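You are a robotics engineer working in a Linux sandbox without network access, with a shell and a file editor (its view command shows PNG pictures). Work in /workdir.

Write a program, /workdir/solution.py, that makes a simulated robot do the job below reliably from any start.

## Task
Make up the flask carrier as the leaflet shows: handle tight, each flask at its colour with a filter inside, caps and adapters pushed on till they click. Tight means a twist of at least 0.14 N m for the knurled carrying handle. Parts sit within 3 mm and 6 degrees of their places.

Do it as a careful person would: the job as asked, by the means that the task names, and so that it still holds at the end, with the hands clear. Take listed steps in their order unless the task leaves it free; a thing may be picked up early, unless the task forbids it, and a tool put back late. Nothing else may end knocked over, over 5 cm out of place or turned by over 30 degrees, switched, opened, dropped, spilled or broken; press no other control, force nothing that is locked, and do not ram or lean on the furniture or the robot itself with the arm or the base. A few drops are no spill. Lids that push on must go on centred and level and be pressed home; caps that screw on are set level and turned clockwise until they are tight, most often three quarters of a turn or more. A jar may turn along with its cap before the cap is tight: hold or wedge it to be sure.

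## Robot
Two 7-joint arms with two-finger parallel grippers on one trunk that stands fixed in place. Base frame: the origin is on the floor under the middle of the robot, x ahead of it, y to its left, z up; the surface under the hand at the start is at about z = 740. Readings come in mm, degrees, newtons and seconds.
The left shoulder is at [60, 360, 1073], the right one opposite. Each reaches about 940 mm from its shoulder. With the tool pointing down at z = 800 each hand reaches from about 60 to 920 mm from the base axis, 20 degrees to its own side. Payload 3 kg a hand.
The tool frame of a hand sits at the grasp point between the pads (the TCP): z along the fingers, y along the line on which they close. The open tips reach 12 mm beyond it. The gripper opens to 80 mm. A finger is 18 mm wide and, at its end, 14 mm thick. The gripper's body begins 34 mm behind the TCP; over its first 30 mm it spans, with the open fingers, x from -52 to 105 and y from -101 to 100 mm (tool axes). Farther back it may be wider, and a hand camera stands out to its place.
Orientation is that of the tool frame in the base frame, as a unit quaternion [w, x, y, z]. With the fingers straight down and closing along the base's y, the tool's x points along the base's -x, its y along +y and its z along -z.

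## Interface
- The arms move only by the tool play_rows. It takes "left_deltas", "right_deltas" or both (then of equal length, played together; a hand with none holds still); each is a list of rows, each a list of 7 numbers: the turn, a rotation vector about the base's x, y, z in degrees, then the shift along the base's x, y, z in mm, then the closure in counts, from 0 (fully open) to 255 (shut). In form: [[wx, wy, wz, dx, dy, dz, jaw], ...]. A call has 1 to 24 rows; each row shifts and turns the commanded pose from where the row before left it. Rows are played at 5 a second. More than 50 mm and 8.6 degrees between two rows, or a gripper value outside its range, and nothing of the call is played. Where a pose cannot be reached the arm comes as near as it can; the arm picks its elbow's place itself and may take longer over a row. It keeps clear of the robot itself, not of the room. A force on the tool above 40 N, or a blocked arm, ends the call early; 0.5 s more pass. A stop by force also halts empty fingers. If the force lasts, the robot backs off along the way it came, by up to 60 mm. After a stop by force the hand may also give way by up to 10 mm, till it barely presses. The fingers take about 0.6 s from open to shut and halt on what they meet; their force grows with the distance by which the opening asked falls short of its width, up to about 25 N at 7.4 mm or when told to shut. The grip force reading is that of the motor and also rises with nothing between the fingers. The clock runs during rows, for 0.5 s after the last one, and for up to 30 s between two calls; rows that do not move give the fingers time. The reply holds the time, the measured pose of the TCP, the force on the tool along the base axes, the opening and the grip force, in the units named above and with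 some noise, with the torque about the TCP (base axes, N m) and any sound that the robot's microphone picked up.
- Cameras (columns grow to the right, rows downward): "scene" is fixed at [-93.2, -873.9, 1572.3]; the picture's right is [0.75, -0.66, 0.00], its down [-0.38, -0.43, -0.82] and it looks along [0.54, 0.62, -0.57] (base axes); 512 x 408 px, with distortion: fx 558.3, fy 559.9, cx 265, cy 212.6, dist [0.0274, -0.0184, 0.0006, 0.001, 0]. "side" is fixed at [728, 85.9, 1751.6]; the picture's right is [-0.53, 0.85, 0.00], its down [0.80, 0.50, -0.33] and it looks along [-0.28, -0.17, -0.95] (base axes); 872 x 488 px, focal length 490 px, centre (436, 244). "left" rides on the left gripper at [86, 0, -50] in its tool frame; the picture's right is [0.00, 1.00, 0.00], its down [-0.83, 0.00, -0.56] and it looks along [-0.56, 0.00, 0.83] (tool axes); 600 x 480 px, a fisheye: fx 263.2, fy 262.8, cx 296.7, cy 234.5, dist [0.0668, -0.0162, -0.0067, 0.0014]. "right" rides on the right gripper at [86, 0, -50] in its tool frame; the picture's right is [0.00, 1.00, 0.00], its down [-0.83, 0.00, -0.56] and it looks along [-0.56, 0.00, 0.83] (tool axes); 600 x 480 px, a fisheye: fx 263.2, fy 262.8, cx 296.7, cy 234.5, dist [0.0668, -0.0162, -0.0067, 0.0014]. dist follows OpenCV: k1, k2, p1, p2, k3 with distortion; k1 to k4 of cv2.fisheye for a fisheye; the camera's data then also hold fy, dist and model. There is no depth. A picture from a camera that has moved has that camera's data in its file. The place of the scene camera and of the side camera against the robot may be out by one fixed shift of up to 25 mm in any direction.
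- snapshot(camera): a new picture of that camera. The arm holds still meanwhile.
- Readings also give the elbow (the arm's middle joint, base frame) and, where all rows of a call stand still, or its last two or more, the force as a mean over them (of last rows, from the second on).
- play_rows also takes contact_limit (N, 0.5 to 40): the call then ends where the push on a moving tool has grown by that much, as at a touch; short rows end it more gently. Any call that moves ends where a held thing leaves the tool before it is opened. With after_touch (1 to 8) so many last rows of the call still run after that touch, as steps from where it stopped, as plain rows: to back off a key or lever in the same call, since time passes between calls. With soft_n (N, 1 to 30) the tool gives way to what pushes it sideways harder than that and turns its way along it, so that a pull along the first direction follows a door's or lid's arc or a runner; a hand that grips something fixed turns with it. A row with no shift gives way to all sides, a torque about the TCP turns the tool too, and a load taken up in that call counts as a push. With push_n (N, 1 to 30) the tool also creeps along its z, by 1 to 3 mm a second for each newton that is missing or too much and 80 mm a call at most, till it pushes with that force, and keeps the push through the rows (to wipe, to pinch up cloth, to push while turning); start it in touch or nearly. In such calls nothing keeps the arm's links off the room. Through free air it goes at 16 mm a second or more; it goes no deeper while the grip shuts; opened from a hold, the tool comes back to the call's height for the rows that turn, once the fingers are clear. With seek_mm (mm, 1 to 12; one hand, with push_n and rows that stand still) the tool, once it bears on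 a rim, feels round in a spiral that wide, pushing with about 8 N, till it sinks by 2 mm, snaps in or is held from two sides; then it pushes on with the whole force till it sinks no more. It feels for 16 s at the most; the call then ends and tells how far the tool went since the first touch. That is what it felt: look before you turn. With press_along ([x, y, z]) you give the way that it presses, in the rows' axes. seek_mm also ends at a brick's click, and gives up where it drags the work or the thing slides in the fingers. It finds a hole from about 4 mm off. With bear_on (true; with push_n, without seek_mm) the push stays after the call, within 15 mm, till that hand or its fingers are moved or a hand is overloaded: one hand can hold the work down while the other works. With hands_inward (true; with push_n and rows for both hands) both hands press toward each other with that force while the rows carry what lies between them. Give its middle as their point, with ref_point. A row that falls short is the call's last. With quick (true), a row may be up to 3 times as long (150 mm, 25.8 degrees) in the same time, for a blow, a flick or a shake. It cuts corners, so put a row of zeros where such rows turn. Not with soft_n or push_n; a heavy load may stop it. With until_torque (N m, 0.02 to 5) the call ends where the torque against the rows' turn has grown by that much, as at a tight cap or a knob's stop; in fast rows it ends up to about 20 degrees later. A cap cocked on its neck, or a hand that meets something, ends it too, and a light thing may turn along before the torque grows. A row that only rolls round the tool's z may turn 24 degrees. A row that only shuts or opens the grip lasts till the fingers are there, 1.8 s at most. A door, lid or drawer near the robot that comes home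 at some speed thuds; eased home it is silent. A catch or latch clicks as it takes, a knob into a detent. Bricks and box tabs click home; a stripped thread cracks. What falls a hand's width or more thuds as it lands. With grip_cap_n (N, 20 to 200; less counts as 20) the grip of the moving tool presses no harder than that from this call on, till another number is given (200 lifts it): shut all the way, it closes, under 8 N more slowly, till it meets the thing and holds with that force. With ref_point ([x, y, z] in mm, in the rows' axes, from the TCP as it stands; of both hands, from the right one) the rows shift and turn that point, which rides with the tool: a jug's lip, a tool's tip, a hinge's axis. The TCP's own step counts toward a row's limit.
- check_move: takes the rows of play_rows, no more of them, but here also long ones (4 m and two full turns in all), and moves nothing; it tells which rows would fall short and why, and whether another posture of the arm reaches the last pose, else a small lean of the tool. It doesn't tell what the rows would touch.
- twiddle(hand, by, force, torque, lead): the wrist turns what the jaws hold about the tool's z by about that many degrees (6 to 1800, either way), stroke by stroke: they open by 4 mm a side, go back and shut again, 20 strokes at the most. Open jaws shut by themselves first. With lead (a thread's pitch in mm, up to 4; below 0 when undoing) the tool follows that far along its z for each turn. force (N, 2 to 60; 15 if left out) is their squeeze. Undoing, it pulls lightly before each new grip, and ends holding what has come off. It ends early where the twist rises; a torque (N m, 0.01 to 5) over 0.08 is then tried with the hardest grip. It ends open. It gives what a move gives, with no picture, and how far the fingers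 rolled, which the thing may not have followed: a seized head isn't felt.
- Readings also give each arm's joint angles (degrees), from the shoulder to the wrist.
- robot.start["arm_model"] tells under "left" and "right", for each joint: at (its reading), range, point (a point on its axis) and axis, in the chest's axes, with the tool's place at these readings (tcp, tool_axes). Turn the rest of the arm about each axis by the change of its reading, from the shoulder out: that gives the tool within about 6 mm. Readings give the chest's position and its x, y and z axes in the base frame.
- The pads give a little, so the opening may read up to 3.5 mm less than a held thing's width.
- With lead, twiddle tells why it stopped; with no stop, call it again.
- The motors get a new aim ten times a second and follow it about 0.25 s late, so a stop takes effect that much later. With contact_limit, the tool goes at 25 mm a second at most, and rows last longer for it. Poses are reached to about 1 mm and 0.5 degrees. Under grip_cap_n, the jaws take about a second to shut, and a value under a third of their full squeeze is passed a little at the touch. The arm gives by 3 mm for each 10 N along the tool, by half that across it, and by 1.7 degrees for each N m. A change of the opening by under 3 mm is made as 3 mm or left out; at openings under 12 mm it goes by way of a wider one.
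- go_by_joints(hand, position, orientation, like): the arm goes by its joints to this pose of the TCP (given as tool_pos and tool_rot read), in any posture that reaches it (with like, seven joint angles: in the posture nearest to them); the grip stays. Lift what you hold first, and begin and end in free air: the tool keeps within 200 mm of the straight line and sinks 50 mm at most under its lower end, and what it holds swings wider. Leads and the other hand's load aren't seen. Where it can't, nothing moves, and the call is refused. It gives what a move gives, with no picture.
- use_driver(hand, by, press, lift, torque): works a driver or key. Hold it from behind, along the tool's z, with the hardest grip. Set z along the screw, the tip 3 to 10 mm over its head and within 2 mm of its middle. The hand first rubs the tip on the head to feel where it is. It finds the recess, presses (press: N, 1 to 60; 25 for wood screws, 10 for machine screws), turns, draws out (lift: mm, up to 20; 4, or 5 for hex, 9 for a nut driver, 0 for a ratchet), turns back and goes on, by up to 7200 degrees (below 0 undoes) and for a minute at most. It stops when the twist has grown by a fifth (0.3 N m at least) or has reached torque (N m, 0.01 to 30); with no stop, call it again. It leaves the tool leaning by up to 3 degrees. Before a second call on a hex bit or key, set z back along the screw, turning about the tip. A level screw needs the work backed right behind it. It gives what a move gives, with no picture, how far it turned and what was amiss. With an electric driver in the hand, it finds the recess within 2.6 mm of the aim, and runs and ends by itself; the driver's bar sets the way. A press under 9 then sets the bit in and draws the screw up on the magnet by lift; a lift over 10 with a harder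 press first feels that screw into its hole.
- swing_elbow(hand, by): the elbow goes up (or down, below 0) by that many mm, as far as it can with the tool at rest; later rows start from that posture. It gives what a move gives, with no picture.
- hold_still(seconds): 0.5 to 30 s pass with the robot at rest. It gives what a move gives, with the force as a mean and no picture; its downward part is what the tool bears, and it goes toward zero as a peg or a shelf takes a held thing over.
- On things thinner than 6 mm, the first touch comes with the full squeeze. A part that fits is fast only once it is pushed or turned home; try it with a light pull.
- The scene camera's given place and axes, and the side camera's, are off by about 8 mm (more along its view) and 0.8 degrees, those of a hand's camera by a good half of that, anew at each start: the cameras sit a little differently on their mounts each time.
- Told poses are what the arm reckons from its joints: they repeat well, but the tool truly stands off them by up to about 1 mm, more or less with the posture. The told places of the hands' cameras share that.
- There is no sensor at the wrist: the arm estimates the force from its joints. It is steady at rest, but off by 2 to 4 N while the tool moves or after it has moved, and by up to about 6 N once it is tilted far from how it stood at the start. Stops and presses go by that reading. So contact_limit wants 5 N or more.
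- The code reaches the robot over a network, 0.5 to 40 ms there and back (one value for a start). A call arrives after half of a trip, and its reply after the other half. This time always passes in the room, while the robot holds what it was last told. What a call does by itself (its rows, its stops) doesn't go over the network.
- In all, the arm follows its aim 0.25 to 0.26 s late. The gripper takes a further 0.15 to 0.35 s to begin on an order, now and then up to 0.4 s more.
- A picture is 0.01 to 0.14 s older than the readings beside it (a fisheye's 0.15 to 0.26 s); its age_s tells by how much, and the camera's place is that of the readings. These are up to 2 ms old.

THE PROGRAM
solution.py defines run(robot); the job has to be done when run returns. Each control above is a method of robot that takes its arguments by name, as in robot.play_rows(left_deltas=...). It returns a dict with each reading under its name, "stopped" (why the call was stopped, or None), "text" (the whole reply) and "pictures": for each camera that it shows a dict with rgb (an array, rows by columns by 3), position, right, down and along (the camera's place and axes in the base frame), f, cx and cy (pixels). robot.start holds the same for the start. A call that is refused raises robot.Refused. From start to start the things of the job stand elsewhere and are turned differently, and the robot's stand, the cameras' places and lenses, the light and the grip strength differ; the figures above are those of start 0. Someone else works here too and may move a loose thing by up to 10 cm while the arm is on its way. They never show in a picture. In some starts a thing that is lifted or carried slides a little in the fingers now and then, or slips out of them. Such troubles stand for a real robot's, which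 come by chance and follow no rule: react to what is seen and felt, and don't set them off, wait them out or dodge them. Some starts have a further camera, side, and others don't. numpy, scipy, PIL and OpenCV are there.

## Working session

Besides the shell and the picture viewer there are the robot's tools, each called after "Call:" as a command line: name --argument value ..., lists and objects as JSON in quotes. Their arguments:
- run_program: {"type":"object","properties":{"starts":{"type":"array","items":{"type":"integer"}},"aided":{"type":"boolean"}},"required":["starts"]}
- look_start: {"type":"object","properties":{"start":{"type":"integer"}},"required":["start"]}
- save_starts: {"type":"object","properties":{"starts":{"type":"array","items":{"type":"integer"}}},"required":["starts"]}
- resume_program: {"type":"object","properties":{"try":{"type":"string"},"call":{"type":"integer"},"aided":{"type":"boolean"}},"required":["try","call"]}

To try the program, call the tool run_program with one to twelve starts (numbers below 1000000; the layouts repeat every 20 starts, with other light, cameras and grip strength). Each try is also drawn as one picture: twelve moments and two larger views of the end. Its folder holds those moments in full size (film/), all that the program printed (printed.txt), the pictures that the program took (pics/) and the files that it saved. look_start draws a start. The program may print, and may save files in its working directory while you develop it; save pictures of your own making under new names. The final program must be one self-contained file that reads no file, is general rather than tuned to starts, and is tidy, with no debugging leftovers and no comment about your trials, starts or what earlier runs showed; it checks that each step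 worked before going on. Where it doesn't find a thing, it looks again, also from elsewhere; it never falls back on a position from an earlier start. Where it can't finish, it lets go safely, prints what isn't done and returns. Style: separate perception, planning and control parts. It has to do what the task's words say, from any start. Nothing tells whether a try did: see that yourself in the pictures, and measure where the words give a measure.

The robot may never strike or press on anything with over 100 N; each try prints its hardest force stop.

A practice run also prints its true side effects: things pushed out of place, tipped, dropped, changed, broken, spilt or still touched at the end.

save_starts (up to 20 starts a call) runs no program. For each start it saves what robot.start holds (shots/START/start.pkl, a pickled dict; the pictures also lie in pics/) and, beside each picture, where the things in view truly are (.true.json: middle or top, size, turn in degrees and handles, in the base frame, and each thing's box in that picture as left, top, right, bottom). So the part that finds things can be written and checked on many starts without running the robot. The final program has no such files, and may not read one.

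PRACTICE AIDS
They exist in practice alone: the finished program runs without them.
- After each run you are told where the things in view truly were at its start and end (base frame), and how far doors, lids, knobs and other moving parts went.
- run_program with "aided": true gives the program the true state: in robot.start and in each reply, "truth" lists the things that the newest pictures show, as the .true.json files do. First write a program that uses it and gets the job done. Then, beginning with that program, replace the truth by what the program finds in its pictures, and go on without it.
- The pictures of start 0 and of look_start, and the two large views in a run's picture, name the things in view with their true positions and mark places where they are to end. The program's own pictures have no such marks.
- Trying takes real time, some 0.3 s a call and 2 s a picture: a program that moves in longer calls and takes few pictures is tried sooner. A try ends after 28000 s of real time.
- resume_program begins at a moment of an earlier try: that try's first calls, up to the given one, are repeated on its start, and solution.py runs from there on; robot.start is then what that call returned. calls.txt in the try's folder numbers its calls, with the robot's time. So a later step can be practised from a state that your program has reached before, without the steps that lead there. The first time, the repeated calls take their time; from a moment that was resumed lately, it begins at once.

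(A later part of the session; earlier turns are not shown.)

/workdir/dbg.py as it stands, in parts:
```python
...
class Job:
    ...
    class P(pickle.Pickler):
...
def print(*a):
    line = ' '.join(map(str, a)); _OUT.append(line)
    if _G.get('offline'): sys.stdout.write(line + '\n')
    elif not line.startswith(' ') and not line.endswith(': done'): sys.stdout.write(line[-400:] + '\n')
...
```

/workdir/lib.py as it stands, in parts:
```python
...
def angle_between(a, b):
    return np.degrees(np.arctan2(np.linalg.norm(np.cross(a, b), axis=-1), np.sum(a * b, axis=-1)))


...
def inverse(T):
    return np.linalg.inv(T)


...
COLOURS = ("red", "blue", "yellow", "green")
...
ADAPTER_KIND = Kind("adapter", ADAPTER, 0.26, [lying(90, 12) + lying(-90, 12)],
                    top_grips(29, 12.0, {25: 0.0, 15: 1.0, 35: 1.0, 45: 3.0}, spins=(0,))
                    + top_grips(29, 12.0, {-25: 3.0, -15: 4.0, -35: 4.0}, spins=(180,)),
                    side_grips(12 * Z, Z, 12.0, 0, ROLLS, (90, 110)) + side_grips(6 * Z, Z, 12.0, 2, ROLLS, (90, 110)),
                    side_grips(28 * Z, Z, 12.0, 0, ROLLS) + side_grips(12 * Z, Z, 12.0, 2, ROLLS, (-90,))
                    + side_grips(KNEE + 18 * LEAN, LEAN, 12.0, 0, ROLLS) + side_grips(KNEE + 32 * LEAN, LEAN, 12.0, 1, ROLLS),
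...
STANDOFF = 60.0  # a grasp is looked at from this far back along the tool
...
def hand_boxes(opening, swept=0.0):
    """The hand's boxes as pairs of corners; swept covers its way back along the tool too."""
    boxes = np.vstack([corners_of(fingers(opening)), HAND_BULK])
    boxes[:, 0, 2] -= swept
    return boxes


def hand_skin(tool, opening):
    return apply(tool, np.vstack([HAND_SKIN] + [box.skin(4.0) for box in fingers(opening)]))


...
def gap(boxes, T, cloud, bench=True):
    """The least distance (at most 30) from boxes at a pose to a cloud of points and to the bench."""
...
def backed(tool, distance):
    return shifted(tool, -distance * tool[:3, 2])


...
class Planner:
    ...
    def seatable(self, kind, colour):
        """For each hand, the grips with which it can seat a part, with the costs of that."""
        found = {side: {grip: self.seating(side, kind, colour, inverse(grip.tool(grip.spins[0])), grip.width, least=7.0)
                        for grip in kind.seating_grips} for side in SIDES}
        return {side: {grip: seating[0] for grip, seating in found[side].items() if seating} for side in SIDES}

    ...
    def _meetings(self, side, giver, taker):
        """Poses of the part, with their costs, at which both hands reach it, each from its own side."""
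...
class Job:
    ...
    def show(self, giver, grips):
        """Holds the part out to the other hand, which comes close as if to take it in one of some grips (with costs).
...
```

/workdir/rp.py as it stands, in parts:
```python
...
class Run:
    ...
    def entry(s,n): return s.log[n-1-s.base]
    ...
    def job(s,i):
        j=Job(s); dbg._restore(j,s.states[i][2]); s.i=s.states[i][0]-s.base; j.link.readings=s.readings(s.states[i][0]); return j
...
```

```bash
cd /workdir; cat > show.sh <<'E'
#!/bin/bash
# show.sh 017_start1 [fromPattern] [lines]
grep -v "in hand\|carrier True" runs/$1/debug.txt | sed -n "/${2:-survey}/,\$p" | head -${3:-100} | cut -c1-${4:-200}
E
chmod +x show.sh; ./show.sh 017_start1 "adapter at red" 75 260
```

```text
   #533 t864 == state 14: adapter at red
   #533 t864 choose 77.1s right tilt 25 pt [ 0.  0. 44.] depth 0.0 open 30.0 yaw -1 lean 21 cost 2.7
   #535 t897 confirm True q 0.55 at [ 641.8 -313.6  789.2] tilt 3.5 | err [-1.2 -0.6 -0.8] true tilt 4
   #543 t907 took w 12.0 F 20.8 right tilt 25 pt [ 0.  0. 44.] depth 0.0 open 30.0 yaw -2 lean 22 cost 2.6
   #546 t912 held q 0.74 moved [-0.   0.1 -0. ] at [436.3 -25.  974.9] tilt 0.4 | err [ 0.3 -1.  -1.1] true tilt 1
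   #546 t912 support cap q 0.60 at [435.  -44.2 862.7] tilt 0.0 | err [-0.  -1.2 -0.3] true tilt 0
   #548 t914 held q 0.75 moved [-0. -0. -0.] at [434.8 -26.5 942.2] tilt 0.2 | err [ 0.8 -0.5 -0.8] true tilt 1
   #548 t914 support cap q 0.63 at [435.1 -44.2 862.7] tilt 0.0 | err [ 0.1 -1.2 -0.3] true tilt 0
   #566 t933 [play_rows] stopped=None heard=snap
   #570 t938 lower -0.5 True 933.9:-0 931.9:0 929.7:0 928.3:1 926.2:-0 924.0:0 922.0:3 917.7:3 915.4:7 914.7:10 914.6:10 913.7:13 913.2:15 910.5:8* 909.4:9 909.2:12 909.1:15 909.4:4 F [2.5 1.4 3.7]
   #573 t941    NEW POS angled steel adapter [435. -25. 911.] yaw 1.0 tilt 1
   #573 t941 seated adapter True q 0.71 dz -0.1 yaw 1.0 true 1.7 at [434.8 -26.9 909.9] tilt 0.0 | err [-0.2 -1.9 -1.1] true tilt 1
   #573 t941 == state 15: adapter at blue
   #573 t941 choose 94.1s right tilt -90 pt [ 0. 23. 70.] depth 10 open 30.0 yaw -45 lean 9 cost 40.7
   #577 t977 confirm True q 0.52 at [ 604.2 -265.5  751.6] tilt 92.8 | err [ 0.2 -1.5  0.6] true tilt 90
   #582 t1014 took w 11.4 F 21.3 right tilt -90 pt [ 0. 23. 70.] depth 10 open 30.0 yaw -45 lean 6 cost 39.7
   #585 t1020 let lie at [ 610.5 -225.9  748. ] tilt 90.0 | err [ 6.5 38.1 -3. ] true tilt 90
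   #585 t1020 == state 16: adapter at blue
   #585 t1020 choose 91.2s right tilt -90 pt [ 0.  8. 55.] depth 11.5 open 30.0 yaw -24 lean 11 cost 41.9
   #587 t1053    NEW POS angled steel adapter [ 610. -224.  749.] yaw -98.0 tilt 92
   #589 t1056 confirm True q 0.42 at [ 657.1 -436.2  747.9] tilt 88.7
   #597 t1068 took w 12.2 F 21.0 right tilt -90 pt [ 0.  8. 55.] depth 11.5 open 30.0 yaw -22 lean 11 cost 41.9
   #600 t1073 let lie at [ 656.9 -476.1  748. ] tilt 90.0
   #600 t1073 == state 17: adapter at blue
   #600 t1073 choose 109.7s right tilt -90 pt [ 0. 23. 70.] depth 10 open 24.0 yaw -80 lean 16 cost 43.0
   #604 t1108 confirm True q 0.48 at [ 529.9 -402.1  754.5] tilt 90.7 | err [ 0.9 -1.1 -0.5] true tilt 92
   #606 t1139 confirm True q 0.46 at [ 529.7 -402.2  754.8] tilt 90.5 | err [ 0.7 -1.2 -0.2] true tilt 92
   #614 t1178 took w 11.4 F 21.1 right tilt -90 pt [ 0. 23. 70.] depth 10 open 24.0 yaw -79 lean 6 cost 42.5
   #617 t1184 let lie at [ 507.2 -435.6  748. ] tilt 90.0
   #617 t1184 == state 18: adapter at blue
   #617 t1184 choose 72.7s right tilt -90 pt [ 0. 13. 60.] depth 7.5 open 30.0 yaw -22 lean 7 cost 76.0
   #619 t1218    NEW POS angled steel adapter [ 506. -438.  754.] yaw -127.0 tilt 90
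   #621 t1221 confirm True q 0.41 at [ 658.9 -478.5  747.5] tilt 91.1
   #623 t1244 confirm True q 0.43 at [ 659.2 -478.6  747.1] tilt 91.6
   #626 t1252 confirm True q 0.41 at [ 658.5 -478.8  747.8] tilt 90.3
   #634 t1294 took w 12.0 F 21.4 right tilt 90 pt [ 0. 13. 60.] depth 7.5 open 30.0 yaw 151 lean 4 cost 77.1
   #636 t1295 held q 0.61 moved [-1.7  0.3  2.1] at [ 657.2 -479.   799.9] tilt 85.1
   #636 t1295 show None
   #636 t1295 hand_over False 0.0s
   #636 t1295 set_down False 5.2s False
   #641 t1312 held q 0.47 moved [ 3.1  0.3 -2.9] at [ 503.    -1.8 1044.3] tilt 21.7
   #644 t1313 held q 0.54 moved [ 0.1  0.  -0.5] at [ 502.9   -2.2 1044.2] tilt 21.8
   #644 t1313 show left tilt 90 pt [ 0.  0. 12.] depth 0 open 30.0 yaw 171 lean 90 cost 3.5
   #652 t1323 took w 11.6 F 20.8 left tilt 90 pt [ 0.  0. 12.] depth 0 open 30.0 yaw 171 lean 90 cost 3.5
   #656 t1326 held q 0.48 moved [0.1 0.2 0. ] at [ 503.2   -2.3 1044.2] tilt 21.6
   #657 t1328 hand_over True 1.3s
   #657 t1328 == state 19: adapter at blue
   #658 t1328 held q 0.35 moved [-2.2  0.2  0.6] at [ 502.4   -2.8 1046.3] tilt 21.5
   #658 t1328 show None
   #658 t1328 hand_over False 0.0s
   #658 t1328 set_down False 1.6s False
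   #658 t1328 show None
   #658 t1328 hand_over False 0.2s
   #664 t1346 let lie at [ 449.2 -190.7  748. ] tilt 90.0
   #664 t1346 set_down True 0.2s at [ 449.2 -190.7  748. ] tilt 90.0
   #664 t1346 == state 20: adapter at blue
   #664 t1346 choose 97.2s right tilt 90 pt [ 0. 13. 60.] depth 7.5 open 30.0 yaw -7 lean 7 cost 76.2
   #670 t1388 confirm True q 0.41 at [ 451.2 -183.5  747.9] tilt 89.1
   #678 t1428 took w 12.0 F 21.4 right tilt 90 pt [ 0. 13. 60.] depth 7.5 open 30.0 yaw -4 lean 6 cost 75.4
   #680 t1430 held q 0.56 moved [-0.1 -0.2  1.9] at [ 451.7 -184.5  800.2] tilt 84.3
   #680 t1430 show None
   #680 t1430 hand_over False 0.0s
   #680 t1430 set_down False 6.3s False
   #685 t1444 held q 0.48 moved [ 0.  -0.1  0.1] at [ 534.5    4.4 1021.4] tilt 97.8
   #688 t1446 held q 0.50 moved [ 0.1 -0.1 -0.1] at [ 534.5    4.3 1021.3] tilt 97.6
   #688 t1446 show left tilt 90 pt [ 0.  0. 12.] depth 0 open 30.0 yaw -4 lean 78 cost 3.9
   #696 t1456 took w 11.6 F 20.6 left tilt 90 pt [ 0.  0. 12.] depth 0 open 30.0 yaw -4 lean 78 cost 3.9
   #700 t1459 held q 0.56 moved [ 0.3 -0.7  0.7] at [ 534.2    3.5 1021.9] tilt 97.3
   #701 t1460 hand_over True 1.4s
   #701 t1460 == state 21: adapter at blue
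   #702 t1460 held q 0.46 moved [ 5.6 -0.2 -0.2] at [ 528.7    4.  1022.8] tilt 96.3
   #702 t1460 show None
   #702 t1460 hand_over False 0.0s
   #702 t1460 set_down False 0.0s False
   #702 t1460 show None
```

View /workdir/runs/017_start6/film.png

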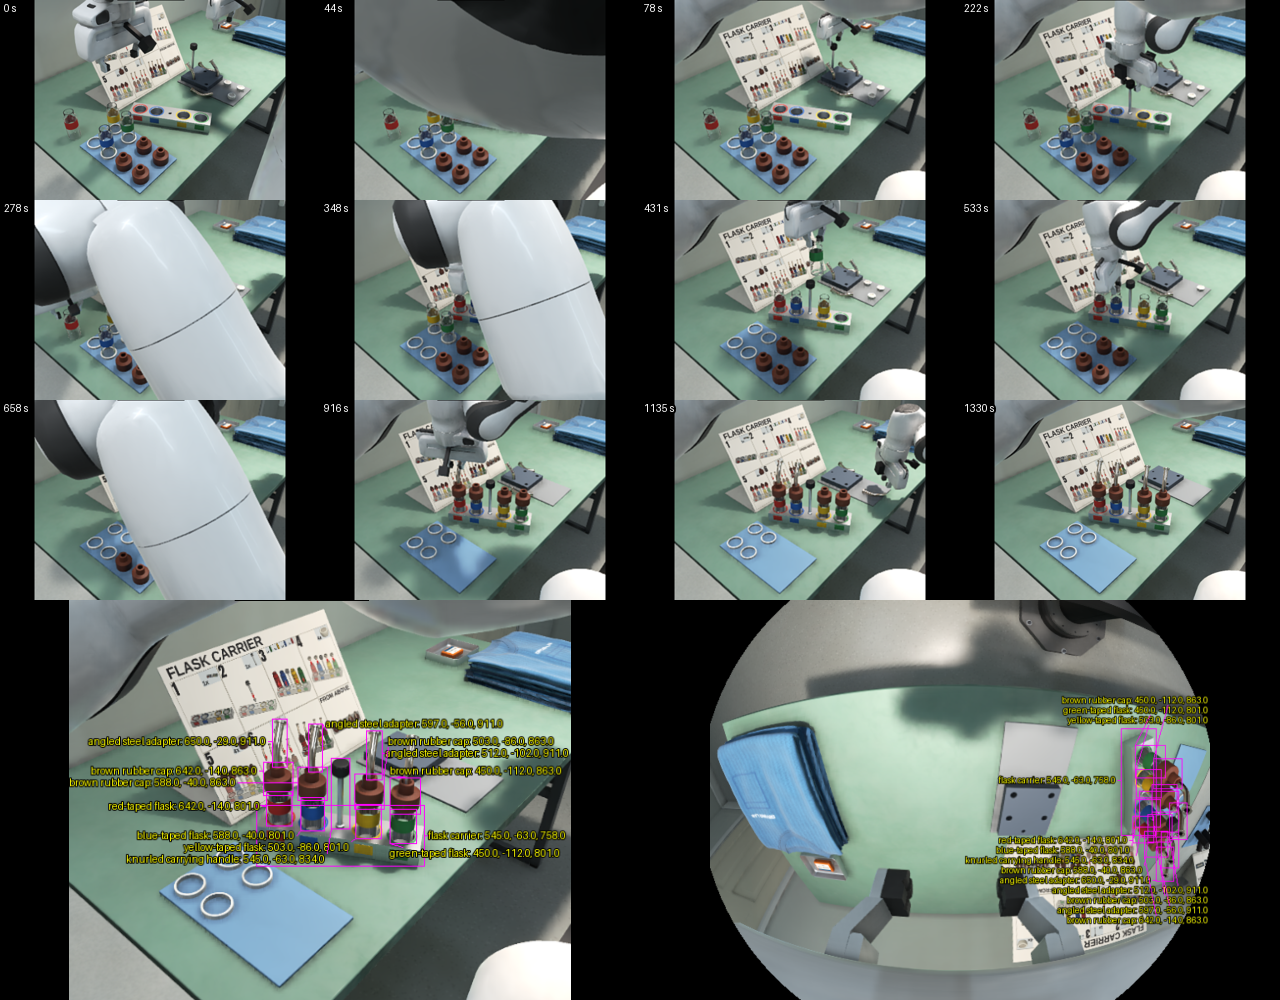

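```bash
cd /workdir && ./show.sh 017_start1 "state 21" 22 260 | tail -16; cat > t18.py <<'E'
from rp import *
import time
R=Run('017_start1')
j=R.job(19); P=j.planner
for col in COLOURS[1:]:
    S=P.seatable(ADAPTER_KIND,col); print(col,{s:{g.tilt:int(c) for g,c in S[s].items()} for s in S})
S=P.seatable(ADAPTER_KIND,'blue')
a=j.arms['left']; giver=inverse(a.held); print(giver.round(2))
gs=np.vstack([hand_skin(backed(giver, back), 22) for back in (0, 25)])
for g in ADAPTER_KIND.seating_grips:
    tool=g.tool(g.spins[0]); print(g.tilt, gap(hand_boxes(30,STANDOFF),tool,gs,False), angle_between(tool[:3,2],giver[:3,2]), [round(c,1) for c,T in P._meetings('left',giver,tool)])
E
python3 t18.py
```

```text
   #702 t1460 hand_over False 0.2s
   #702 t1460 set_down False 0.0s False
   #702 t1460 show None
   #702 t1460 hand_over False 0.2s
   #702 t1460 set_down False 0.0s False
adapter at blue: the left arm did not get there: it fell short
   #705 t1469 == state 22: adapter at blue
   #706 t1469 held q 0.30 moved [ 0.  -0.4  0.9] at [ 463.2 -159.2 1008.8] tilt 91.7
   #706 t1469 show None
   #706 t1469 hand_over False 0.0s
   #706 t1469 set_down False 0.0s False
   #706 t1469 show None
   #706 t1469 hand_over False 0.2s
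   #706 t1469 set_down False 0.0s False
   #706 t1469 show None
   #706 t1469 hand_over False 0.2s
blue {'left': {-25: 2, -15: 2, -35: 3}, 'right': {25: 2, 15: 2, 35: 3, 45: 4, -25: 4, -15: 5, -35: 3}}
yellow {'left': {-25: 3, -15: 1, -35: 5}, 'right': {25: 2, 15: 2, 35: 3, 45: 4, -25: 4, -15: 4, -35: 3}}
green {'left': {-15: 3}, 'right': {25: 1, 15: 1, 35: 2, 45: 3, -25: 3, -15: 4, -35: 3}}
[[ 0.   0.2  1.   0.3]
 [ 0.   1.  -0.2 -0.1]
 [-1.   0.  -0.  11.6]
 [ 0.   0.   0.   1. ]]
25 2.8702105427062374 93.99955839274322 [np.float64(0.9), np.float64(1.6), np.float64(2.3), np.float64(5.8), 0.0, 0.0, 0.0, np.float64(2.8), np.float64(3.7), np.float64(2.3), np.float64(3.8)]
15 2.593053106364447 92.4291799724231 [np.float64(0.4), np.float64(0.9), np.float64(1.4), np.float64(5.5), 0.0, 0.0, 0.0, np.float64(2.8), np.float64(0.1), np.float64(2.0), np.float64(3.2), np.float64(6.7)]
35 0.5385061324588207 95.45096298518781 [np.float64(1.3), np.float64(2.2), np.float64(2.4), np.float64(6.0), 0.0, 0.0, 0.0, np.float64(2.7), np.float64(3.1), np.float64(2.4), np.float64(4.0)]
45 0.5385061324588207 96.73933101028882 [np.float64(1.3), np.float64(2.7), np.float64(2.6), np.float64(6.3), 0.0, 0.0, 0.0, np.float64(2.7), np.float64(2.0), np.float64(2.1), np.float64(4.3)]
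-25 2.870210542706237 93.99955839274322 [np.float64(3.7), np.float64(4.2), np.float64(4.4), np.float64(6.1), np.float64(3.6), np.float64(5.8), np.float64(6.0), np.float64(5.8), np.float64(4.8)]
-15 2.593053106364444 92.4291799724231 [np.float64(3.7), np.float64(4.0), np.float64(4.0), np.float64(5.9), np.float64(3.6), np.float64(5.7), np.float64(5.9), np.float64(5.5), np.float64(4.8)]
-35 0.5385061324588207 95.45096298518781 [np.float64(3.6), np.float64(4.5), np.float64(3.9), np.float64(6.3), np.float64(3.6), np.float64(5.8), np.float64(6.1), np.float64(6.0), np.float64(4.7)]
```

```bash
cd /workdir && grep -v "in hand\|carrier True\|support\|NEW POS" runs/017_start7/debug.txt | sed -n '/state 3/,$p' | cut -c1-190 | head -150
```

```text
   #154 t356 == state 3: yellow flask at yellow
   #154 t356 choose 0.1s left tilt -12 pt [  0.   0. 108.] depth 0.0 open 48.5 yaw -15 lean 12 cost 2.8
   #156 t360 confirm True q 0.52 at [653.  258.9 799. ] tilt 0.1 | err [ 1.   0.9 -0. ] true tilt 0
   #162 t368 took w 30.1 F 29.4 left tilt -12 pt [  0.   0. 108.] depth 0.0 open 48.5 yaw -15 lean 12 cost 2.6
   #163 t370 [play_rows] stopped=stopped in row 6 (left hand): the held thing left the tool; the commanded pose is now the measured one heard=None
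yellow flask at yellow: the part slipped out of the hand
   #164 t371 == state 4: yellow flask at yellow
   #170 t381 discover yellow flask True 1 1s
   #170 t381 choose 1.0s left tilt -12 pt [  0.   0. 108.] depth 0.0 open 48.5 yaw 15 lean 12 cost 2.9
   #172 t383 confirm True q 0.53 at [653.4 259.8 799.1] tilt 0.4 | err [0.4 0.8 0.1] true tilt 0
   #180 t393 took w 30.2 F 29.6 left tilt -12 pt [  0.   0. 108.] depth 0.0 open 48.5 yaw 15 lean 12 cost 2.6
   #183 t400 held q 0.58 moved [-1.2 -0.2  4.3] at [561.2  19.5 869. ] tilt 0.6 | err [ 0.2 -0.5 -1. ] true tilt 0
   #185 t402 held q 0.44 moved [0.1 0.  0.3] at [560.3  18.8 841. ] tilt 0.2 | err [ 0.3 -0.2 -1. ] true tilt 1
   #202 t420 lower 0.2 False 892.7:-0 890.6:-0 888.4:-0 886.2:0 884.5:0 882.5:-1 879.3:-1 875.7:-1 872.1:-1 868.5:-0 865.1:-1 861.8:-1 860.5:-1 F [ 0.6 -0.4 -1. ]
   #205 t423 seated yellow flask True q 0.47 dz -0.2  at [560.9  18.6 800.8] tilt 0.3 | err [-0.1  0.6 -0.2] true tilt 0
   #205 t423 == state 5: green flask at green
   #205 t423 choose 0.1s left tilt 0 pt [  0.   0. 106.] depth 0.0 open 48.5 yaw -15 lean 0 cost 0.8
   #208 t428 confirm True q 0.54 at [586.3 259.1 798.8] tilt 0.1 | err [ 0.3  1.1 -0.2] true tilt 0
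   #216 t438 took w 30.2 F 29.4 left tilt 0 pt [  0.   0. 106.] depth 0.0 open 48.5 yaw -15 lean 0 cost 0.8
   #219 t445 held q 0.65 moved [-0.7  0.1  4. ] at [582.2 -38.  870.1] tilt 0.6 | err [ 1.2 -0.  -0.9] true tilt 1
   #221 t446 held q 0.62 moved [-0.1 -0.1 -0.1] at [581.5 -37.9 840.9] tilt 0.4 | err [ 1.5  0.1 -1.1] true tilt 1
   #236 t463 lower 0.1 False 890.2:-1 888.2:-1 886.2:-1 884.5:-1 882.3:-0 880.7:-0 876.6:-0 873.0:-1 869.5:-0 866.1:-1 862.9:-2 859.1:-2 857.9:-1 F [-0.5 -0.1 -1.4]
   #239 t466 seated green flask True q 0.55 dz -0.2  at [581.5 -38.1 800.8] tilt 0.1 | err [ 0.5 -0.1 -0.2] true tilt 0
   #239 t466 == state 6: filter at red
   #239 t466 choose 1.2s left tilt 0 pt [ 0.  0. 18.] depth 0.0 open 47.0 yaw -60 lean 1 cost 1.1
   #242 t472 confirm True q 0.74 at [ 441.9 -167.2  754. ] tilt 0.3 | err [0.9 0.8 1. ] true tilt 0
filter at red: the fingers shut to 0 mm
   #252 t484 == state 7: filter at red
   #260 t501 discover filter True 4 1s
   #260 t501 choose 2.2s right tilt 0 pt [ 0.  0. 18.] depth 0.0 open 47.0 yaw 30 lean 1 cost 1.3
   #262 t506 confirm True q 0.82 at [ 451.4 -196.8  753.6] tilt 0.9 | err [ 1.4 -0.8  0.6] true tilt 0
   #270 t516 took w 29.1 F 29.4 right tilt 0 pt [ 0.  0. 18.] depth 0.0 open 47.0 yaw 30 lean 1 cost 1.3
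   #273 t522 held q 0.65 moved [-0. -0. -0.] at [508.6 165.1 906.3] tilt 0.3 | err [0.6 1.1 0.3] true tilt 1
   #275 t524 held q 0.65 moved [-0. -0. -0.] at [507.3 164.  873.8] tilt 0.6 | err [ 0.3  1.  -0.2] true tilt 1
   #285 t535 lower 2.4 False 876.1:-1 874.2:0 872.2:1 870.4:0 868.9:-0 867.8:-1 866.9:-1 866.4:1 F [-0.3  0.2  0.6]
   #288 t538 seated filter True q 0.83 dz -0.1  at [508.1 164.9 853.9] tilt 0.2 | err [ 0.1  0.9 -0.1] true tilt 0
   #288 t538 == state 8: filter at blue
   #288 t538 choose 1.3s left tilt 12 pt [ 0.  0. 19.] depth 0.0 open 47.0 yaw -60 lean 13 cost 3.9
   #292 t552 confirm True q 0.70 at [ 436.7 -238.5  753.3] tilt 1.4 | err [0.7 0.5 0.3] true tilt 0
   #300 t562 took w 29.0 F 28.8 left tilt 12 pt [ 0.  0. 19.] depth 0.0 open 47.0 yaw -60 lean 13 cost 3.8
   #303 t569 held q 0.55 moved [-0.2 -0.  -0.2] at [527.6 106.8 907. ] tilt 0.1 | err [-0.4  0.8 -0. ] true tilt 0
   #305 t570 held q 0.54 moved [-0.1  0.  -0.1] at [527.1 107.5 873.3] tilt 0.4 | err [0.1 0.5 0.3] true tilt 0
   #313 t579 lower 2.6 False 877.7:0 875.8:1 873.8:1 871.8:1 869.7:1 868.7:1 867.8:2 F [-0.7  0.4  1.6]
   #316 t582 seated filter True q 0.83 dz 0.1  at [528.4 107.2 854.1] tilt 0.1 | err [0.4 0.2 0.1] true tilt 0
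   #316 t582 == state 9: filter at yellow
   #316 t582 choose 0.8s right tilt 12 pt [ 0.  0. 19.] depth 0.0 open 47.0 yaw 18 lean 10 cost 4.1
   #320 t593 confirm True q 0.70 at [ 498.1 -273.1  754. ] tilt 2.8 | err [ 0.1 -1.1  1. ] true tilt 0
   #328 t602 took w 29.1 F 29.7 right tilt 12 pt [ 0.  0. 19.] depth 0.0 open 47.0 yaw 15 lean 11 cost 4.1
   #331 t608 held q 0.58 moved [0.  0.  0.1] at [561.7  18.2 906.6] tilt 0.3 | err [ 0.7 -0.8  0.6] true tilt 3
   #333 t610 held q 0.56 moved [0.1 0.  0.1] at [561.2  19.8 872.9] tilt 0.4 | err [ 0.2 -1.2 -0.1] true tilt 3
   #344 t622 lower 2.1 False 877.6:-0 875.7:-1 873.7:-0 873.3:3 869.1:3 869.2:0 867.9:1 F [ 0.1 -0.6  0.5]
   #347 t625 seated filter True q 0.71 dz -0.1  at [560.8  19.4 853.9] tilt 0.2 | err [ 0.8  1.4 -0.1] true tilt 0
   #347 t625 == state 10: filter at green
filter at green: no way to take it was found
   #347 t625 == state 11: filter at green
   #353 t638 discover filter True 1 1s
   #353 t638 choose 1.4s left tilt 0 pt [ 0.  0. 18.] depth 0.0 open 47.0 yaw -30 lean 2 cost 1.4
   #358 t648 confirm True q 0.75 at [ 501.5 -171.3  753.6] tilt 0.9 | err [0.5 0.7 0.6] true tilt 0
   #363 t656 took w 29.1 F 29.0 left tilt 0 pt [ 0.  0. 18.] depth 0.0 open 47.0 yaw -30 lean 1 cost 1.2
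   #366 t660 held q 0.57 moved [-0.1  0.  -0.2] at [581.8 -36.8 906.5] tilt 0.4 | err [ 0.8  0.2 -0.5] true tilt 1
   #368 t662 held q 0.63 moved [ 0. -0. -0.] at [582.  -38.5 873.4] tilt 0.1 | err [1.  0.5 0.4] true tilt 1
   #376 t671 lower 2.6 False 876.1:-0 874.0:-0 872.0:-1 870.1:-1 868.7:-1 867.4:-1 866.4:-1 F [ 0.2 -0.5 -0.6]
   #379 t674 seated filter True q 0.72 dz -0.0  at [582.  -38.2 854. ] tilt 0.1 | err [ 1.   0.8 -0. ] true tilt 0
   #379 t674 == state 12: cap at red
   #379 t674 choose 0.7s left tilt 0 pt [ 0.  0. 40.] depth 0.0 open 41.0 yaw 0 lean 0 cost 0.6
   #381 t680 confirm True q 0.48 at [448.7 343.2 768. ] tilt 0.2 | err [ 0.7  1.2 -1. ] true tilt 0
   #389 t689 [play_rows] stopped=stopped in row 3 (left hand): the held thing left the tool; the commanded pose is now the measured one heard=None
cap at red: the fingers shut to 17 mm
   #391 t692 == state 13: cap at red
   #397 t702 discover cap True 4 1s
   #397 t702 choose 1.6s left tilt 0 pt [ 0.  0. 40.] depth 0.0 open 41.0 yaw 0 lean 1 cost 0.6
   #399 t706 confirm True q 0.45 at [516.8 343.9 767.9] tilt 0.2 | err [ 0.8  0.9 -1.1] true tilt 0
   #407 t716 [play_rows] stopped=stopped in row 3 (left hand): the held thing left the tool; the commanded pose is now the measured one heard=None
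   #407 t716 took w 21.3 F 3.5 left tilt 0 pt [ 0.  0. 40.] depth 0.0 open 41.0 yaw 0 lean 0 cost 0.6
   #410 t721 held q 0.49 moved [-0.4  0.1 -0.3] at [508.6 163.6 929.6] tilt 0.4 | err [ 1.6 -0.4 -1.4] true tilt 0
   #412 t722 held q 0.51 moved [-0.2 -0.  -0.2] at [508.  164.6 896.4] tilt 0.3 | err [ 1.   0.6 -0.6] true tilt 0
   #431 t744 [play_rows] stopped=None heard=snap
   #434 t747 lower -0.9 True 905.1:-1 903.1:-1 901.2:-1 898.9:-1 898.3:1 895.7:0 892.3:1 888.8:3 885.3:3 881.4:-1 880.1:-1 879.8:2 879.7:6 879.6:8 878.6:9* 878.6:11 878.5:16 878.6:3 F [ 1.4 
   #437 t750 seated cap True q 0.56 dz -0.1  at [506.9 165.3 862.6] tilt 0.1 | err [-0.1  0.3 -0.4] true tilt 0
   #437 t750 == state 14: cap at blue
   #437 t750 choose 1.4s left tilt 0 pt [ 0.  0. 40.] depth 0.0 open 41.0 yaw -0 lean 1 cost 1.3
   #440 t757 confirm True q 0.51 at [448.6 344.  768.2] tilt 0.4 | err [ 0.6  1.  -0.8] true tilt 0
   #447 t765 [play_rows] stopped=stopped in row 3 (left hand): the held thing left the tool; the commanded pose is now the measured one heard=None
cap at blue: the fingers shut to 17 mm
   #449 t768 == state 15: cap at blue
   #455 t778 discover cap True 3 1s
   #455 t778 choose 2.3s left tilt 0 pt [ 0.  0. 40.] depth 0.0 open 41.0 yaw -30 lean 0 cost 1.6
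   #457 t783 confirm True q 0.52 at [447.6 344.1 768.4] tilt 0.2 | err [-0.4  0.1 -0.6] true tilt 0
   #465 t793 [play_rows] stopped=stopped in row 3 (left hand): the held thing left the tool; the commanded pose is now the measured one heard=None
   #465 t793 took w 20.6 F 1.2 left tilt 0 pt [ 0.  0. 40.] depth 0.0 open 41.0 yaw -30 lean 0 cost 1.3
   #468 t799 held q 0.49 moved [-0.1 -0.   0.3] at [527.3 106.4 929.6] tilt 0.4 | err [0.3 0.4 0.6] true tilt 0
   #470 t801 held q 0.54 moved [-0.2  0.1  0.1] at [527.5 108.3 896.3] tilt 0.8 | err [0.5 0.3 0.3] true tilt 1
   #485 t818 [play_rows] stopped=None heard=snap
   #488 t822 lower 0.6 True 906.6:-0 904.2:-0 902.2:-0 900.4:0 898.5:-0 896.5:0 893.2:1 889.4:3 885.9:1 883.1:1 882.7:5 882.7:5 881.6:7 881.2:9* 881.1:12 881.1:15 880.9:5 F [-0.2 -0.7  5.4]
   #491 t825 seated cap True q 0.56 dz -0.0  at [527.5 108.5 862.6] tilt 0.1 | err [ 0.5  0.5 -0.4] true tilt 0
   #491 t825 == state 16: cap at yellow
   #491 t825 choose 1.5s left tilt 0 pt [ 0.  0. 40.] depth 0.0 open 41.0 yaw -60 lean 0 cost 1.8
   #494 t832 confirm True q 0.50 at [515.6 259.6 767.9] tilt 1.0
   #502 t842 [play_rows] stopped=stopped in row 3 (left hand): the held thing left the tool; the commanded pose is now the measured one heard=None
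   #502 t842 took w 19.7 F 25.0 left tilt 0 pt [ 0.  0. 40.] depth 0.0 open 41.0 yaw -60 lean 1 cost 1.4
   #505 t848 held q 0.53 moved [-0.2  0.   0.1] at [561.1  18.1 929. ] tilt 0.7
   #507 t850 held q 0.48 moved [ 0.1 -0.1  0.2] at [561.5  19.1 895.7] tilt 0.2
   #523 t868 [play_rows] stopped=None heard=snap
   #526 t872 lower 0.5 True 906.9:-1 904.6:-1 902.4:-1 901.1:-1 898.6:-0 896.7:-1 893.5:-1 889.8:1 886.0:-0 882.7:-0 882.0:0 881.8:2 881.7:4 881.3:6 880.9:9* 880.8:11 880.8:13 880.9:6 F [ 1.
   #530 t876 seated cap True q 0.53 dz 0.0  at [560.8  18.3 862.7] tilt 0.1
   #530 t876 == state 17: cap at green
   #530 t876 choose 0.1s right tilt 0 pt [ 0.  0. 40.] depth 0.0 open 41.0 yaw 29 lean 9 cost 1.7
   #534 t888 confirm True q 0.51 at [400.4 234.6 765.3] tilt 9.2 | err [ 1.4 -0.4 -1.7] true tilt 10
   #539 t894 [play_rows] stopped=stopped in row 3 (right hand): the held thing left the tool; the commanded pose is now the measured one heard=None
cap at green: the fingers shut to 17 mm
   #541 t897 == state 18: cap at green
   #549 t914 discover cap True 1 1s
   #549 t914 choose 1.2s right tilt 0 pt [ 0.  0. 40.] depth 0.0 open 41.0 yaw 90 lean 8 cost 1.7
   #553 t925 confirm True q 0.65 at [399.8 234.8 765.8] tilt 9.1 | err [ 0.8 -0.2 -1.2] true tilt 10
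   #561 t934 [play_rows] stopped=stopped in row 3 (right hand): the held thing left the tool; the commanded pose is now the measured one heard=None
   #561 t934 took w 19.2 F 24.1 right tilt 0 pt [ 0.  0. 40.] depth 0.0 open 41.0 yaw 90 lean 9 cost 1.4
   #564 t941 held q 0.60 moved [-0.  0. -0.] at [581.7 -38.  929.4] tilt 0.3 | err [ 0.7  1.  -0.6] true tilt 0
   #566 t943 held q 0.55 moved [-0.1 -0.   0. ] at [582.  -37.6 896. ] tilt 0.3 | err [-0.   1.4 -0. ] true tilt 1
   #583 t962 [play_rows] stopped=None heard=snap
   #587 t966 lower 0.0 True 906.2:-0 903.9:-0 902.4:0 900.3:-0 898.2:-0 895.8:-1 892.6:-0 889.0:-0 886.0:0 882.5:0 881.3:-0 881.2:2 881.1:4 881.1:6 880.2:9* 880.1:11 880.1:13 880.0:15 880.0:
   #591 t971 seated cap True q 0.50 dz -0.1  at [582.  -37.9 862.6] tilt 0.1 | err [ 0.   1.1 -0.4] true tilt 0
   #591 t971 == state 19: adapter at red
   #591 t971 choose 5.9s right tilt 15 pt [ 0.  0. 43.] depth 0.0 open 30.0 yaw -3 lean 10 cost 2.7
   #593 t981 confirm True q 0.45 at [ 571.9 -254.8  788.8] tilt 4.6 | err [ 0.9  0.2 -1.2] true tilt 4
   #601 t991 took w 12.2 F 28.9 right tilt 15 pt [ 0.  0. 43.] depth 0.0 open 30.0 yaw -3 lean 10 cost 2.5
   #604 t997 held q 0.54 moved [-0.  -0.5  0. ] at [523.9 170.6 974.7] tilt 0.3 | err [ 1.9 -0.4 -0.3] true tilt 1
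   #606 t999 held q 0.51 moved [-0.  -0.1  0. ] at [524.6 170.8 942.4] tilt 0.1 | err [ 1.6 -0.2 -0.6] true tilt 1
   #621 t1016 [play_rows] stopped=None heard=snap
   #625 t1020 lower -0.4 True 933.4:-0 931.3:0 929.0:-0 928.1:-1 925.6:-1 923.1:-1 921.6:1 917.0:2 915.0:4 914.1:8 913.4:10 913.1:11 912.9:12 908.9:8* 908.7:10 908.7:11 908.6:15 908.7:8 F [-
   #629 t1025 seated adapter True q 0.49 dz 0.3 yaw -0.0 true 0.7 at [524.  171.  910.3] tilt 0.1 | err [ 2.   0.  -0.7] true tilt 0
   #629 t1025 == state 20: adapter at blue
   #629 t1025 choose 6.2s right tilt 25 pt [ 0.  0. 44.] depth 0.0 open 30.0 yaw -4 lean 21 cost 4.6
   #632 t1035 confirm True q 0.53 at [ 576.7 -170.7  789.1] tilt 3.8 | err [-0.3  0.3 -0.9] true tilt 4
   #640 t1045 took w 12.0 F 28.8 right tilt 25 pt [ 0.  0. 44.] depth 0.0 open 30.0 yaw -4 lean 21 cost 4.0
   #643 t1051 held q 0.51 moved [-0.1  0.4 -0.1] at [544.1 115.1 975.8] tilt 0.2 | err [ 0.1  0.1 -0.2] true tilt 1
   #645 t1052 held q 0.56 moved [-0.2 -0.1 -0.1] at [545.  114.2 941.5] tilt 0.4 | err [-0.   0.2 -0.5] true tilt 1
   #665 t1074 [play_rows] stopped=None heard=snap
   #669 t1078 lower -0.4 True 934.1:-1 932.1:-1 929.7:-1 927.7:-1 925.5:-0 924.1:-0 921.5:3 921.2:5 917.6:2 915.7:5 915.0:7 914.3:9 913.8:10 913.6:11 913.2:12 909.2:7* 909.2:8 909.1:12 909.1
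   #673 t1083 seated adapter True q 0.54 dz 0.3 yaw -0.8 true -1.8 at [544.9 113.5 910.3] tilt 0.2 | err [-0.1 -0.5 -0.7] true tilt 0
   #673 t1083 == state 21: adapter at yellow
   #673 t1083 choose 2.6s right tilt 25 pt [ 0.  0. 44.] depth 0.0 open 30.0 yaw -4 lean 21 cost 3.1
   #676 t1090 confirm True q 0.46 at [ 632.7 -258.8  789. ] tilt 3.8
   #684 t1099 took w 11.8 F 29.0 right tilt 25 pt [ 0.  0. 44.] depth 0.0 open 30.0 yaw -4 lean 21 cost 2.9
   #687 t1105 held q 0.55 moved [-0.1 -1.3 -0.2] at [578.4  23.  975.3] tilt 0.1
   #689 t1106 held q 0.54 moved [-0.2 -0.3 -0.2] at [577.8  24.5 942. ] tilt 0.4
   #707 t1126 [play_rows] stopped=None heard=snap
   #712 t1132 lower -0.5 True 933.5:-1 931.4:-0 929.2:-1 927.8:-1 925.8:-2 923.6:-2 921.8:2 917.8:2 915.2:4 914.6:7 914.3:8 913.7:10 913.0:12 909.5:9* 909.0:8 908.9:10 908.9:12 908.9:14 908.
   #716 t1136 seated adapter True q 0.61 dz 0.3 yaw 4.8 true -2.3 at [577.7  25.6 910.4] tilt 0.1
   #720 t1141 seated adapter True q 0.56 dz 0.6 yaw 4.7 true -2.3 at [577.5  25.5 910.6] tilt 0.1
adapter at yellow: it is turned by 5 degrees
```

```bash
cd /workdir && grep -v "in hand\|carrier True\|support" runs/017_start7/debug.txt | sed -n '/turned by 5/,$p' | cut -c1-200 | head -70; ./show.sh 017_start7 survey 20
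```

```text
adapter at yellow: it is turned by 5 degrees
   #720 t1141 == state 22: adapter at yellow
   #722 t1146 seated adapter True q 0.61 dz 0.8 yaw 4.8 true -2.3 at [577.6  24.8 910.9] tilt 0.2
   #730 t1155 took w 11.8 F 28.6 right tilt 25 pt [ 0.  0. 44.] depth 0.0 open 30.0 yaw 25 lean 25 cost 1.9
   #734 t1159 seated adapter True q 0.64 dz 0.1 yaw -1.3 true -2.3 at [578.1  24.3 910.1] tilt 0.1
   #734 t1159 == state 23: adapter at green
   #734 t1159 choose 2.9s right tilt -90 pt [0. 0. 8.] depth 11.5 open 30.0 yaw 153 lean 8 cost 42.6
   #739 t1170 confirm True q 0.41 at [ 680.6 -154.3  748.6] tilt 90.3 | err [-0.4 -0.3 -0.4] true tilt 92
   #747 t1181 took w 11.4 F 28.8 right tilt -90 pt [0. 0. 8.] depth 11.5 open 30.0 yaw 154 lean 9 cost 41.3
   #750 t1187 let lie at [ 698.8 -117.9  748. ] tilt 90.0
   #750 t1187 == state 24: adapter at green
adapter at green: no way to take it was found
   #750 t1187 == state 25: adapter at green
   #753 t1198    NEW POS angled steel adapter [ 700. -119.  749.] yaw 54.0 tilt 92
   #757 t1206 discover adapter True 1 6s
adapter at green: no way to take it was found
   #757 t1206 == state 26: adapter at green
   #763 t1227 discover adapter True 1 6s
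adapter at green: no way to take it was found
   #763 t1227 == state 27: adapter at green
   #769 t1247 discover adapter True 1 5s
adapter at green: no way to take it was found
   #769 t1247 == state 28: adapter at green
   #775 t1267 discover adapter True 1 5s
   #775 t1267 choose 12.0s right tilt -90 pt [ 0.  0. 12.] depth 7.5 open 30.0 yaw 154 lean 2 cost 34.9
   #779 t1286 confirm True q 0.38 at [ 697.6 -118.4  746.1] tilt 93.8 | err [-2.4  0.6 -2.9] true tilt 92
adapter at green: it lies otherwise than it seemed to
   #779 t1286 == state 29: adapter at green
adapter at green: no way to take it was found
   #779 t1286 == state 30: adapter at green
   #786 t1306 discover adapter True 1 5s
   #786 t1306 choose 11.9s right tilt -90 pt [ 0.  0. 12.] depth 7.5 open 30.0 yaw 154 lean 1 cost 34.7
   #790 t1325 confirm True q 0.41 at [ 698.9 -118.7  749. ] tilt 91.1 | err [-1.1  0.3 -0. ] true tilt 92
   #796 t1338 took w 11.4 F 29.1 right tilt -90 pt [ 0.  0. 12.] depth 7.5 open 30.0 yaw 154 lean 1 cost 33.0
   #798 t1340 held q 0.63 moved [-0.1 -0.  -0.2] at [ 698.8 -118.6  803.5] tilt 90.8 | err [-0.2  0.4  0.5] true tilt 92
   #798 t1340 show None
   #798 t1340 hand_over False 0.0s
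   #802 t1353 let lie at [ 445.1 -202.5  754. ] tilt 90.0
   #802 t1353 set_down True 4.0s at [ 445.1 -202.5  754. ] tilt 90.0
   #802 t1353 == state 31: adapter at green
   #802 t1353 choose 0.3s left tilt 110 pt [0. 0. 6.] depth 7.5 open 30.0 yaw 9 lean 21 cost 22.6
adapter at green: the right arm did not get there: it fell short
   #805 t1358 == state 32: adapter at green
   #805 t1358 choose 0.2s left tilt 110 pt [0. 0. 6.] depth 7.5 open 30.0 yaw 9 lean 21 cost 22.6
adapter at green: the right arm did not get there: it fell short
   #807 t1360 == state 33: adapter at green
   #807 t1360 choose 0.3s left tilt 110 pt [0. 0. 6.] depth 7.5 open 30.0 yaw 9 lean 21 cost 22.6
adapter at green: the right arm did not get there: it fell short
   #809 t1362 == state 34: adapter at green
   #809 t1362 choose 0.3s left tilt 110 pt [0. 0. 6.] depth 7.5 open 30.0 yaw 9 lean 21 cost 22.6
adapter at green: the right arm did not get there: it fell short
   #811 t1364 == state 35: adapter at green
   #811 t1364 choose 0.3s left tilt 110 pt [0. 0. 6.] depth 7.5 open 30.0 yaw 9 lean 21 cost 22.6
adapter at green: the right arm did not get there: it fell short
   #813 t1366 == state 36: adapter at green
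   #813 t1366 choose 0.3s left tilt 110 pt [0. 0. 6.] depth 7.5 open 30.0 yaw 9 lean 21 cost 22.6
adapter at green: the right arm did not get there: it fell short
   #815 t1367 == state 37: adapter at green
   #815 t1367 choose 0.2s left tilt 110 pt [0. 0. 6.] depth 7.5 open 30.0 yaw 9 lean 21 cost 22.6
adapter at green: the right arm did not get there: it fell short
   #817 t1369 == state 38: adapter at green
   #817 t1369 choose 0.2s left tilt 110 pt [0. 0. 6.] depth 7.5 open 30.0 yaw 9 lean 21 cost 22.6
adapter at green: the right arm did not get there: it fell short
Stopping: the adapter at green could not be put in place
While taking the right hand clear: the right arm did not get there: it fell short
Not done: adapter at green
   #821 t1372 end cpu 200
   #29 t82 survey cpu 38 {'left': [1.3, 1.9, 9.5], 'right': [-4.9, -2.2, -1.4]} fixtures [[543.0, -210.0, 753.0], [550.0, 301.0, 743.0], [847.0, 1.0, 869.0]]
       carrier  at [544.1  63.9 758. ] tilt 0.0 | err [ 0.1  0.9 -0. ] true tilt 0
       handle hole at [ 655.5 -217.8  823.7] tilt 0.2 | err [ 0.5  0.2 -0.3] true tilt 0
       filter  at [ 436.9 -238.7  753.5] tilt 1.9 | err [0.9 0.3 0.5] true tilt 0
       filter  at [ 498.5 -271.5  754.1] tilt 4.2 | err [0.5 0.5 1.1] true tilt 0
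       filter  at [ 574.6 -258.1  783.2] tilt 94.6
       adapter hole at [ 571.5 -253.8  788.6] tilt 4.6 | err [ 0.5  1.2 -1.4] true tilt 4
       adapter hole at [ 577.1 -170.1  788.6] tilt 4.4 | err [ 1.1  0.9 -1.4] true tilt 4
       adapter hole at [ 633.1 -258.3  788.6] tilt 4.5
       adapter  at [ 681.8 -153.3  747.9] tilt 90.3 | err [ 0.8  0.7 -1.1] true tilt 92
       cap  at [399.6 234.9 765. ] tilt 9.1 | err [ 0.6  0.9 -2. ] true tilt 10
       cap  at [448.  343.  767.7] tilt 0.4 | err [-0.   1.  -1.3] true tilt 0
       cap  at [515.9 342.9 767.7] tilt 0.9 | err [-0.1  0.9 -1.3] true tilt 0
       cap  at [516.  259.  767.5] tilt 0.5
       red flask  at [651.7 342.4 799.3] tilt 0.1 | err [-0.3  0.4  0.3] true tilt 0
       blue flask  at [585.6 342.7 799. ] tilt 0.2 | err [-0.4  0.7  0. ] true tilt 0
       yellow flask  at [652.  258.7 799. ] tilt 0.1 | err [-0.   0.7 -0. ] true tilt 0
       green flask  at [586. 259. 799.] tilt 0.1 | err [-0.  1.  0.] true tilt 0
       filter  at [ 441.5 -167.6  754.2] tilt 0.7 | err [0.5 0.4 1.2] true tilt 0
   #29 t82 == state 0: handle
```

```bash
cd /workdir && cat > t18.py <<'E'
from rp import *
for run,h,rs in (('017_start7','left',[(386,392),(404,411),(462,467),(499,504)]),):
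  R=Run(run)
  for a,b in rs:
    for n in range(a,b):
        e=R.entry(n)
        if e[0]=='snapshot': continue
        r=e[2]; print(n,e[0],round(r['time'],1),R.tool(n,h)[:3,3],r[h+'_gripper_width'],r[h+'_finger_force'],[x[-1] for x in e[1].get(h+'_deltas',[])][:4],str(r.get('stopped'))[:60])
    print()
E
python3 t18.py; grep -h "took" runs/017_start[16]/debug.txt runs/014*/debug.txt | grep "pt \[ 0.  0. 4[01]" | cut -c1-60
```

```text
386 play_rows 685.0 [448.6 343.1 814. ] 41.1 0.1 [124, 124] None
387 play_rows 687.0 [448.3 342.8 785. ] 41.1 0.1 [124, 124, 124, 124] None
388 play_rows 687.9 [448.7 343.6 785. ] 41.1 0.0 [124, 124] None
389 play_rows 689.4 [448.4 343.4 786. ] 17.4 19.3 [189, 189, 189] stopped in row 3 (left hand): the held thing left the tool; 
390 play_rows 690.7 [448.3 343.5 786. ] 40.8 0.1 [124, 124, 124] None
391 play_rows 692.2 [448.1 342.9 844.9] 40.8 0.0 [124, 124, 124, 124] None

404 play_rows 711.0 [516.6 344.  813.2] 40.8 0.0 [124, 124] None
405 play_rows 713.0 [516.8 344.  785.7] 40.8 0.0 [124, 124, 124, 124] None
406 play_rows 713.9 [516.8 343.8 785.8] 40.8 0.0 [124, 124] None
407 play_rows 715.6 [516.5 343.7 785. ] 21.3 3.5 [189, 189, 189] stopped in row 3 (left hand): the held thing left the tool; 
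408 play_rows 717.5 [516.1 344.1 838.8] 21.8 4.4 [189, 189, 189, 189] None
409 play_rows 720.9 [508.3 163.8 946.6] 21.8 3.8 [189, 189, 189, 189] None

462 play_rows 788.5 [448.3 344.5 813.4] 41.0 0.1 [124, 124] None
463 play_rows 790.5 [447.1 344.3 785.3] 41.0 0.0 [124, 124, 124, 124] None
464 play_rows 791.4 [447.  344.2 786.6] 41.0 0.1 [124, 124] None
465 play_rows 793.3 [446.9 344.2 786.7] 20.6 1.2 [189, 189, 189] stopped in row 3 (left hand): the held thing left the tool; 
466 play_rows 795.2 [447.1 344.5 839.9] 21.8 4.1 [189, 189, 189, 189] None

499 play_rows 836.9 [515.1 259.1 813. ] 40.6 0.0 [124, 124] None
500 play_rows 838.9 [516.9 259.2 785.7] 40.6 0.1 [124, 124, 124, 124] None
501 play_rows 839.8 [515.2 259.6 785.5] 40.6 0.1 [124, 124] None
502 play_rows 841.8 [515.3 259.6 786.5] 19.7 25.0 [189, 189, 189] stopped in row 3 (left hand): the held thing left the tool; 
503 play_rows 843.7 [515.3 259.6 840. ] 19.7 24.5 [189, 189, 189, 189] None

   #372 t656 took w 22.0 F 3.1 left tilt 0 pt [ 0.  0. 40.] 
   #415 t714 took w 22.0 F 3.5 right tilt 0 pt [ 0.  0. 40.]
   #458 t770 took w 22.0 F 2.6 left tilt 0 pt [ 0.  0. 40.] 
   #500 t826 took w 22.0 F 3.0 right tilt 0 pt [ 0.  0. 40.]
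   #364 t653 took w 19.4 F 35.3 left tilt 0 pt [ 0.  0. 40.]
   #406 t711 took w 20.2 F 39.7 right tilt 0 pt [ 0.  0. 40.
   #450 t764 took w 20.2 F 39.3 right tilt 0 pt [ 0.  0. 40.
   #488 t813 took w 19.2 F 35.7 right tilt 0 pt [ 0.  0. 40.grep: runs/014*/debug.txt: No such file or directory
```

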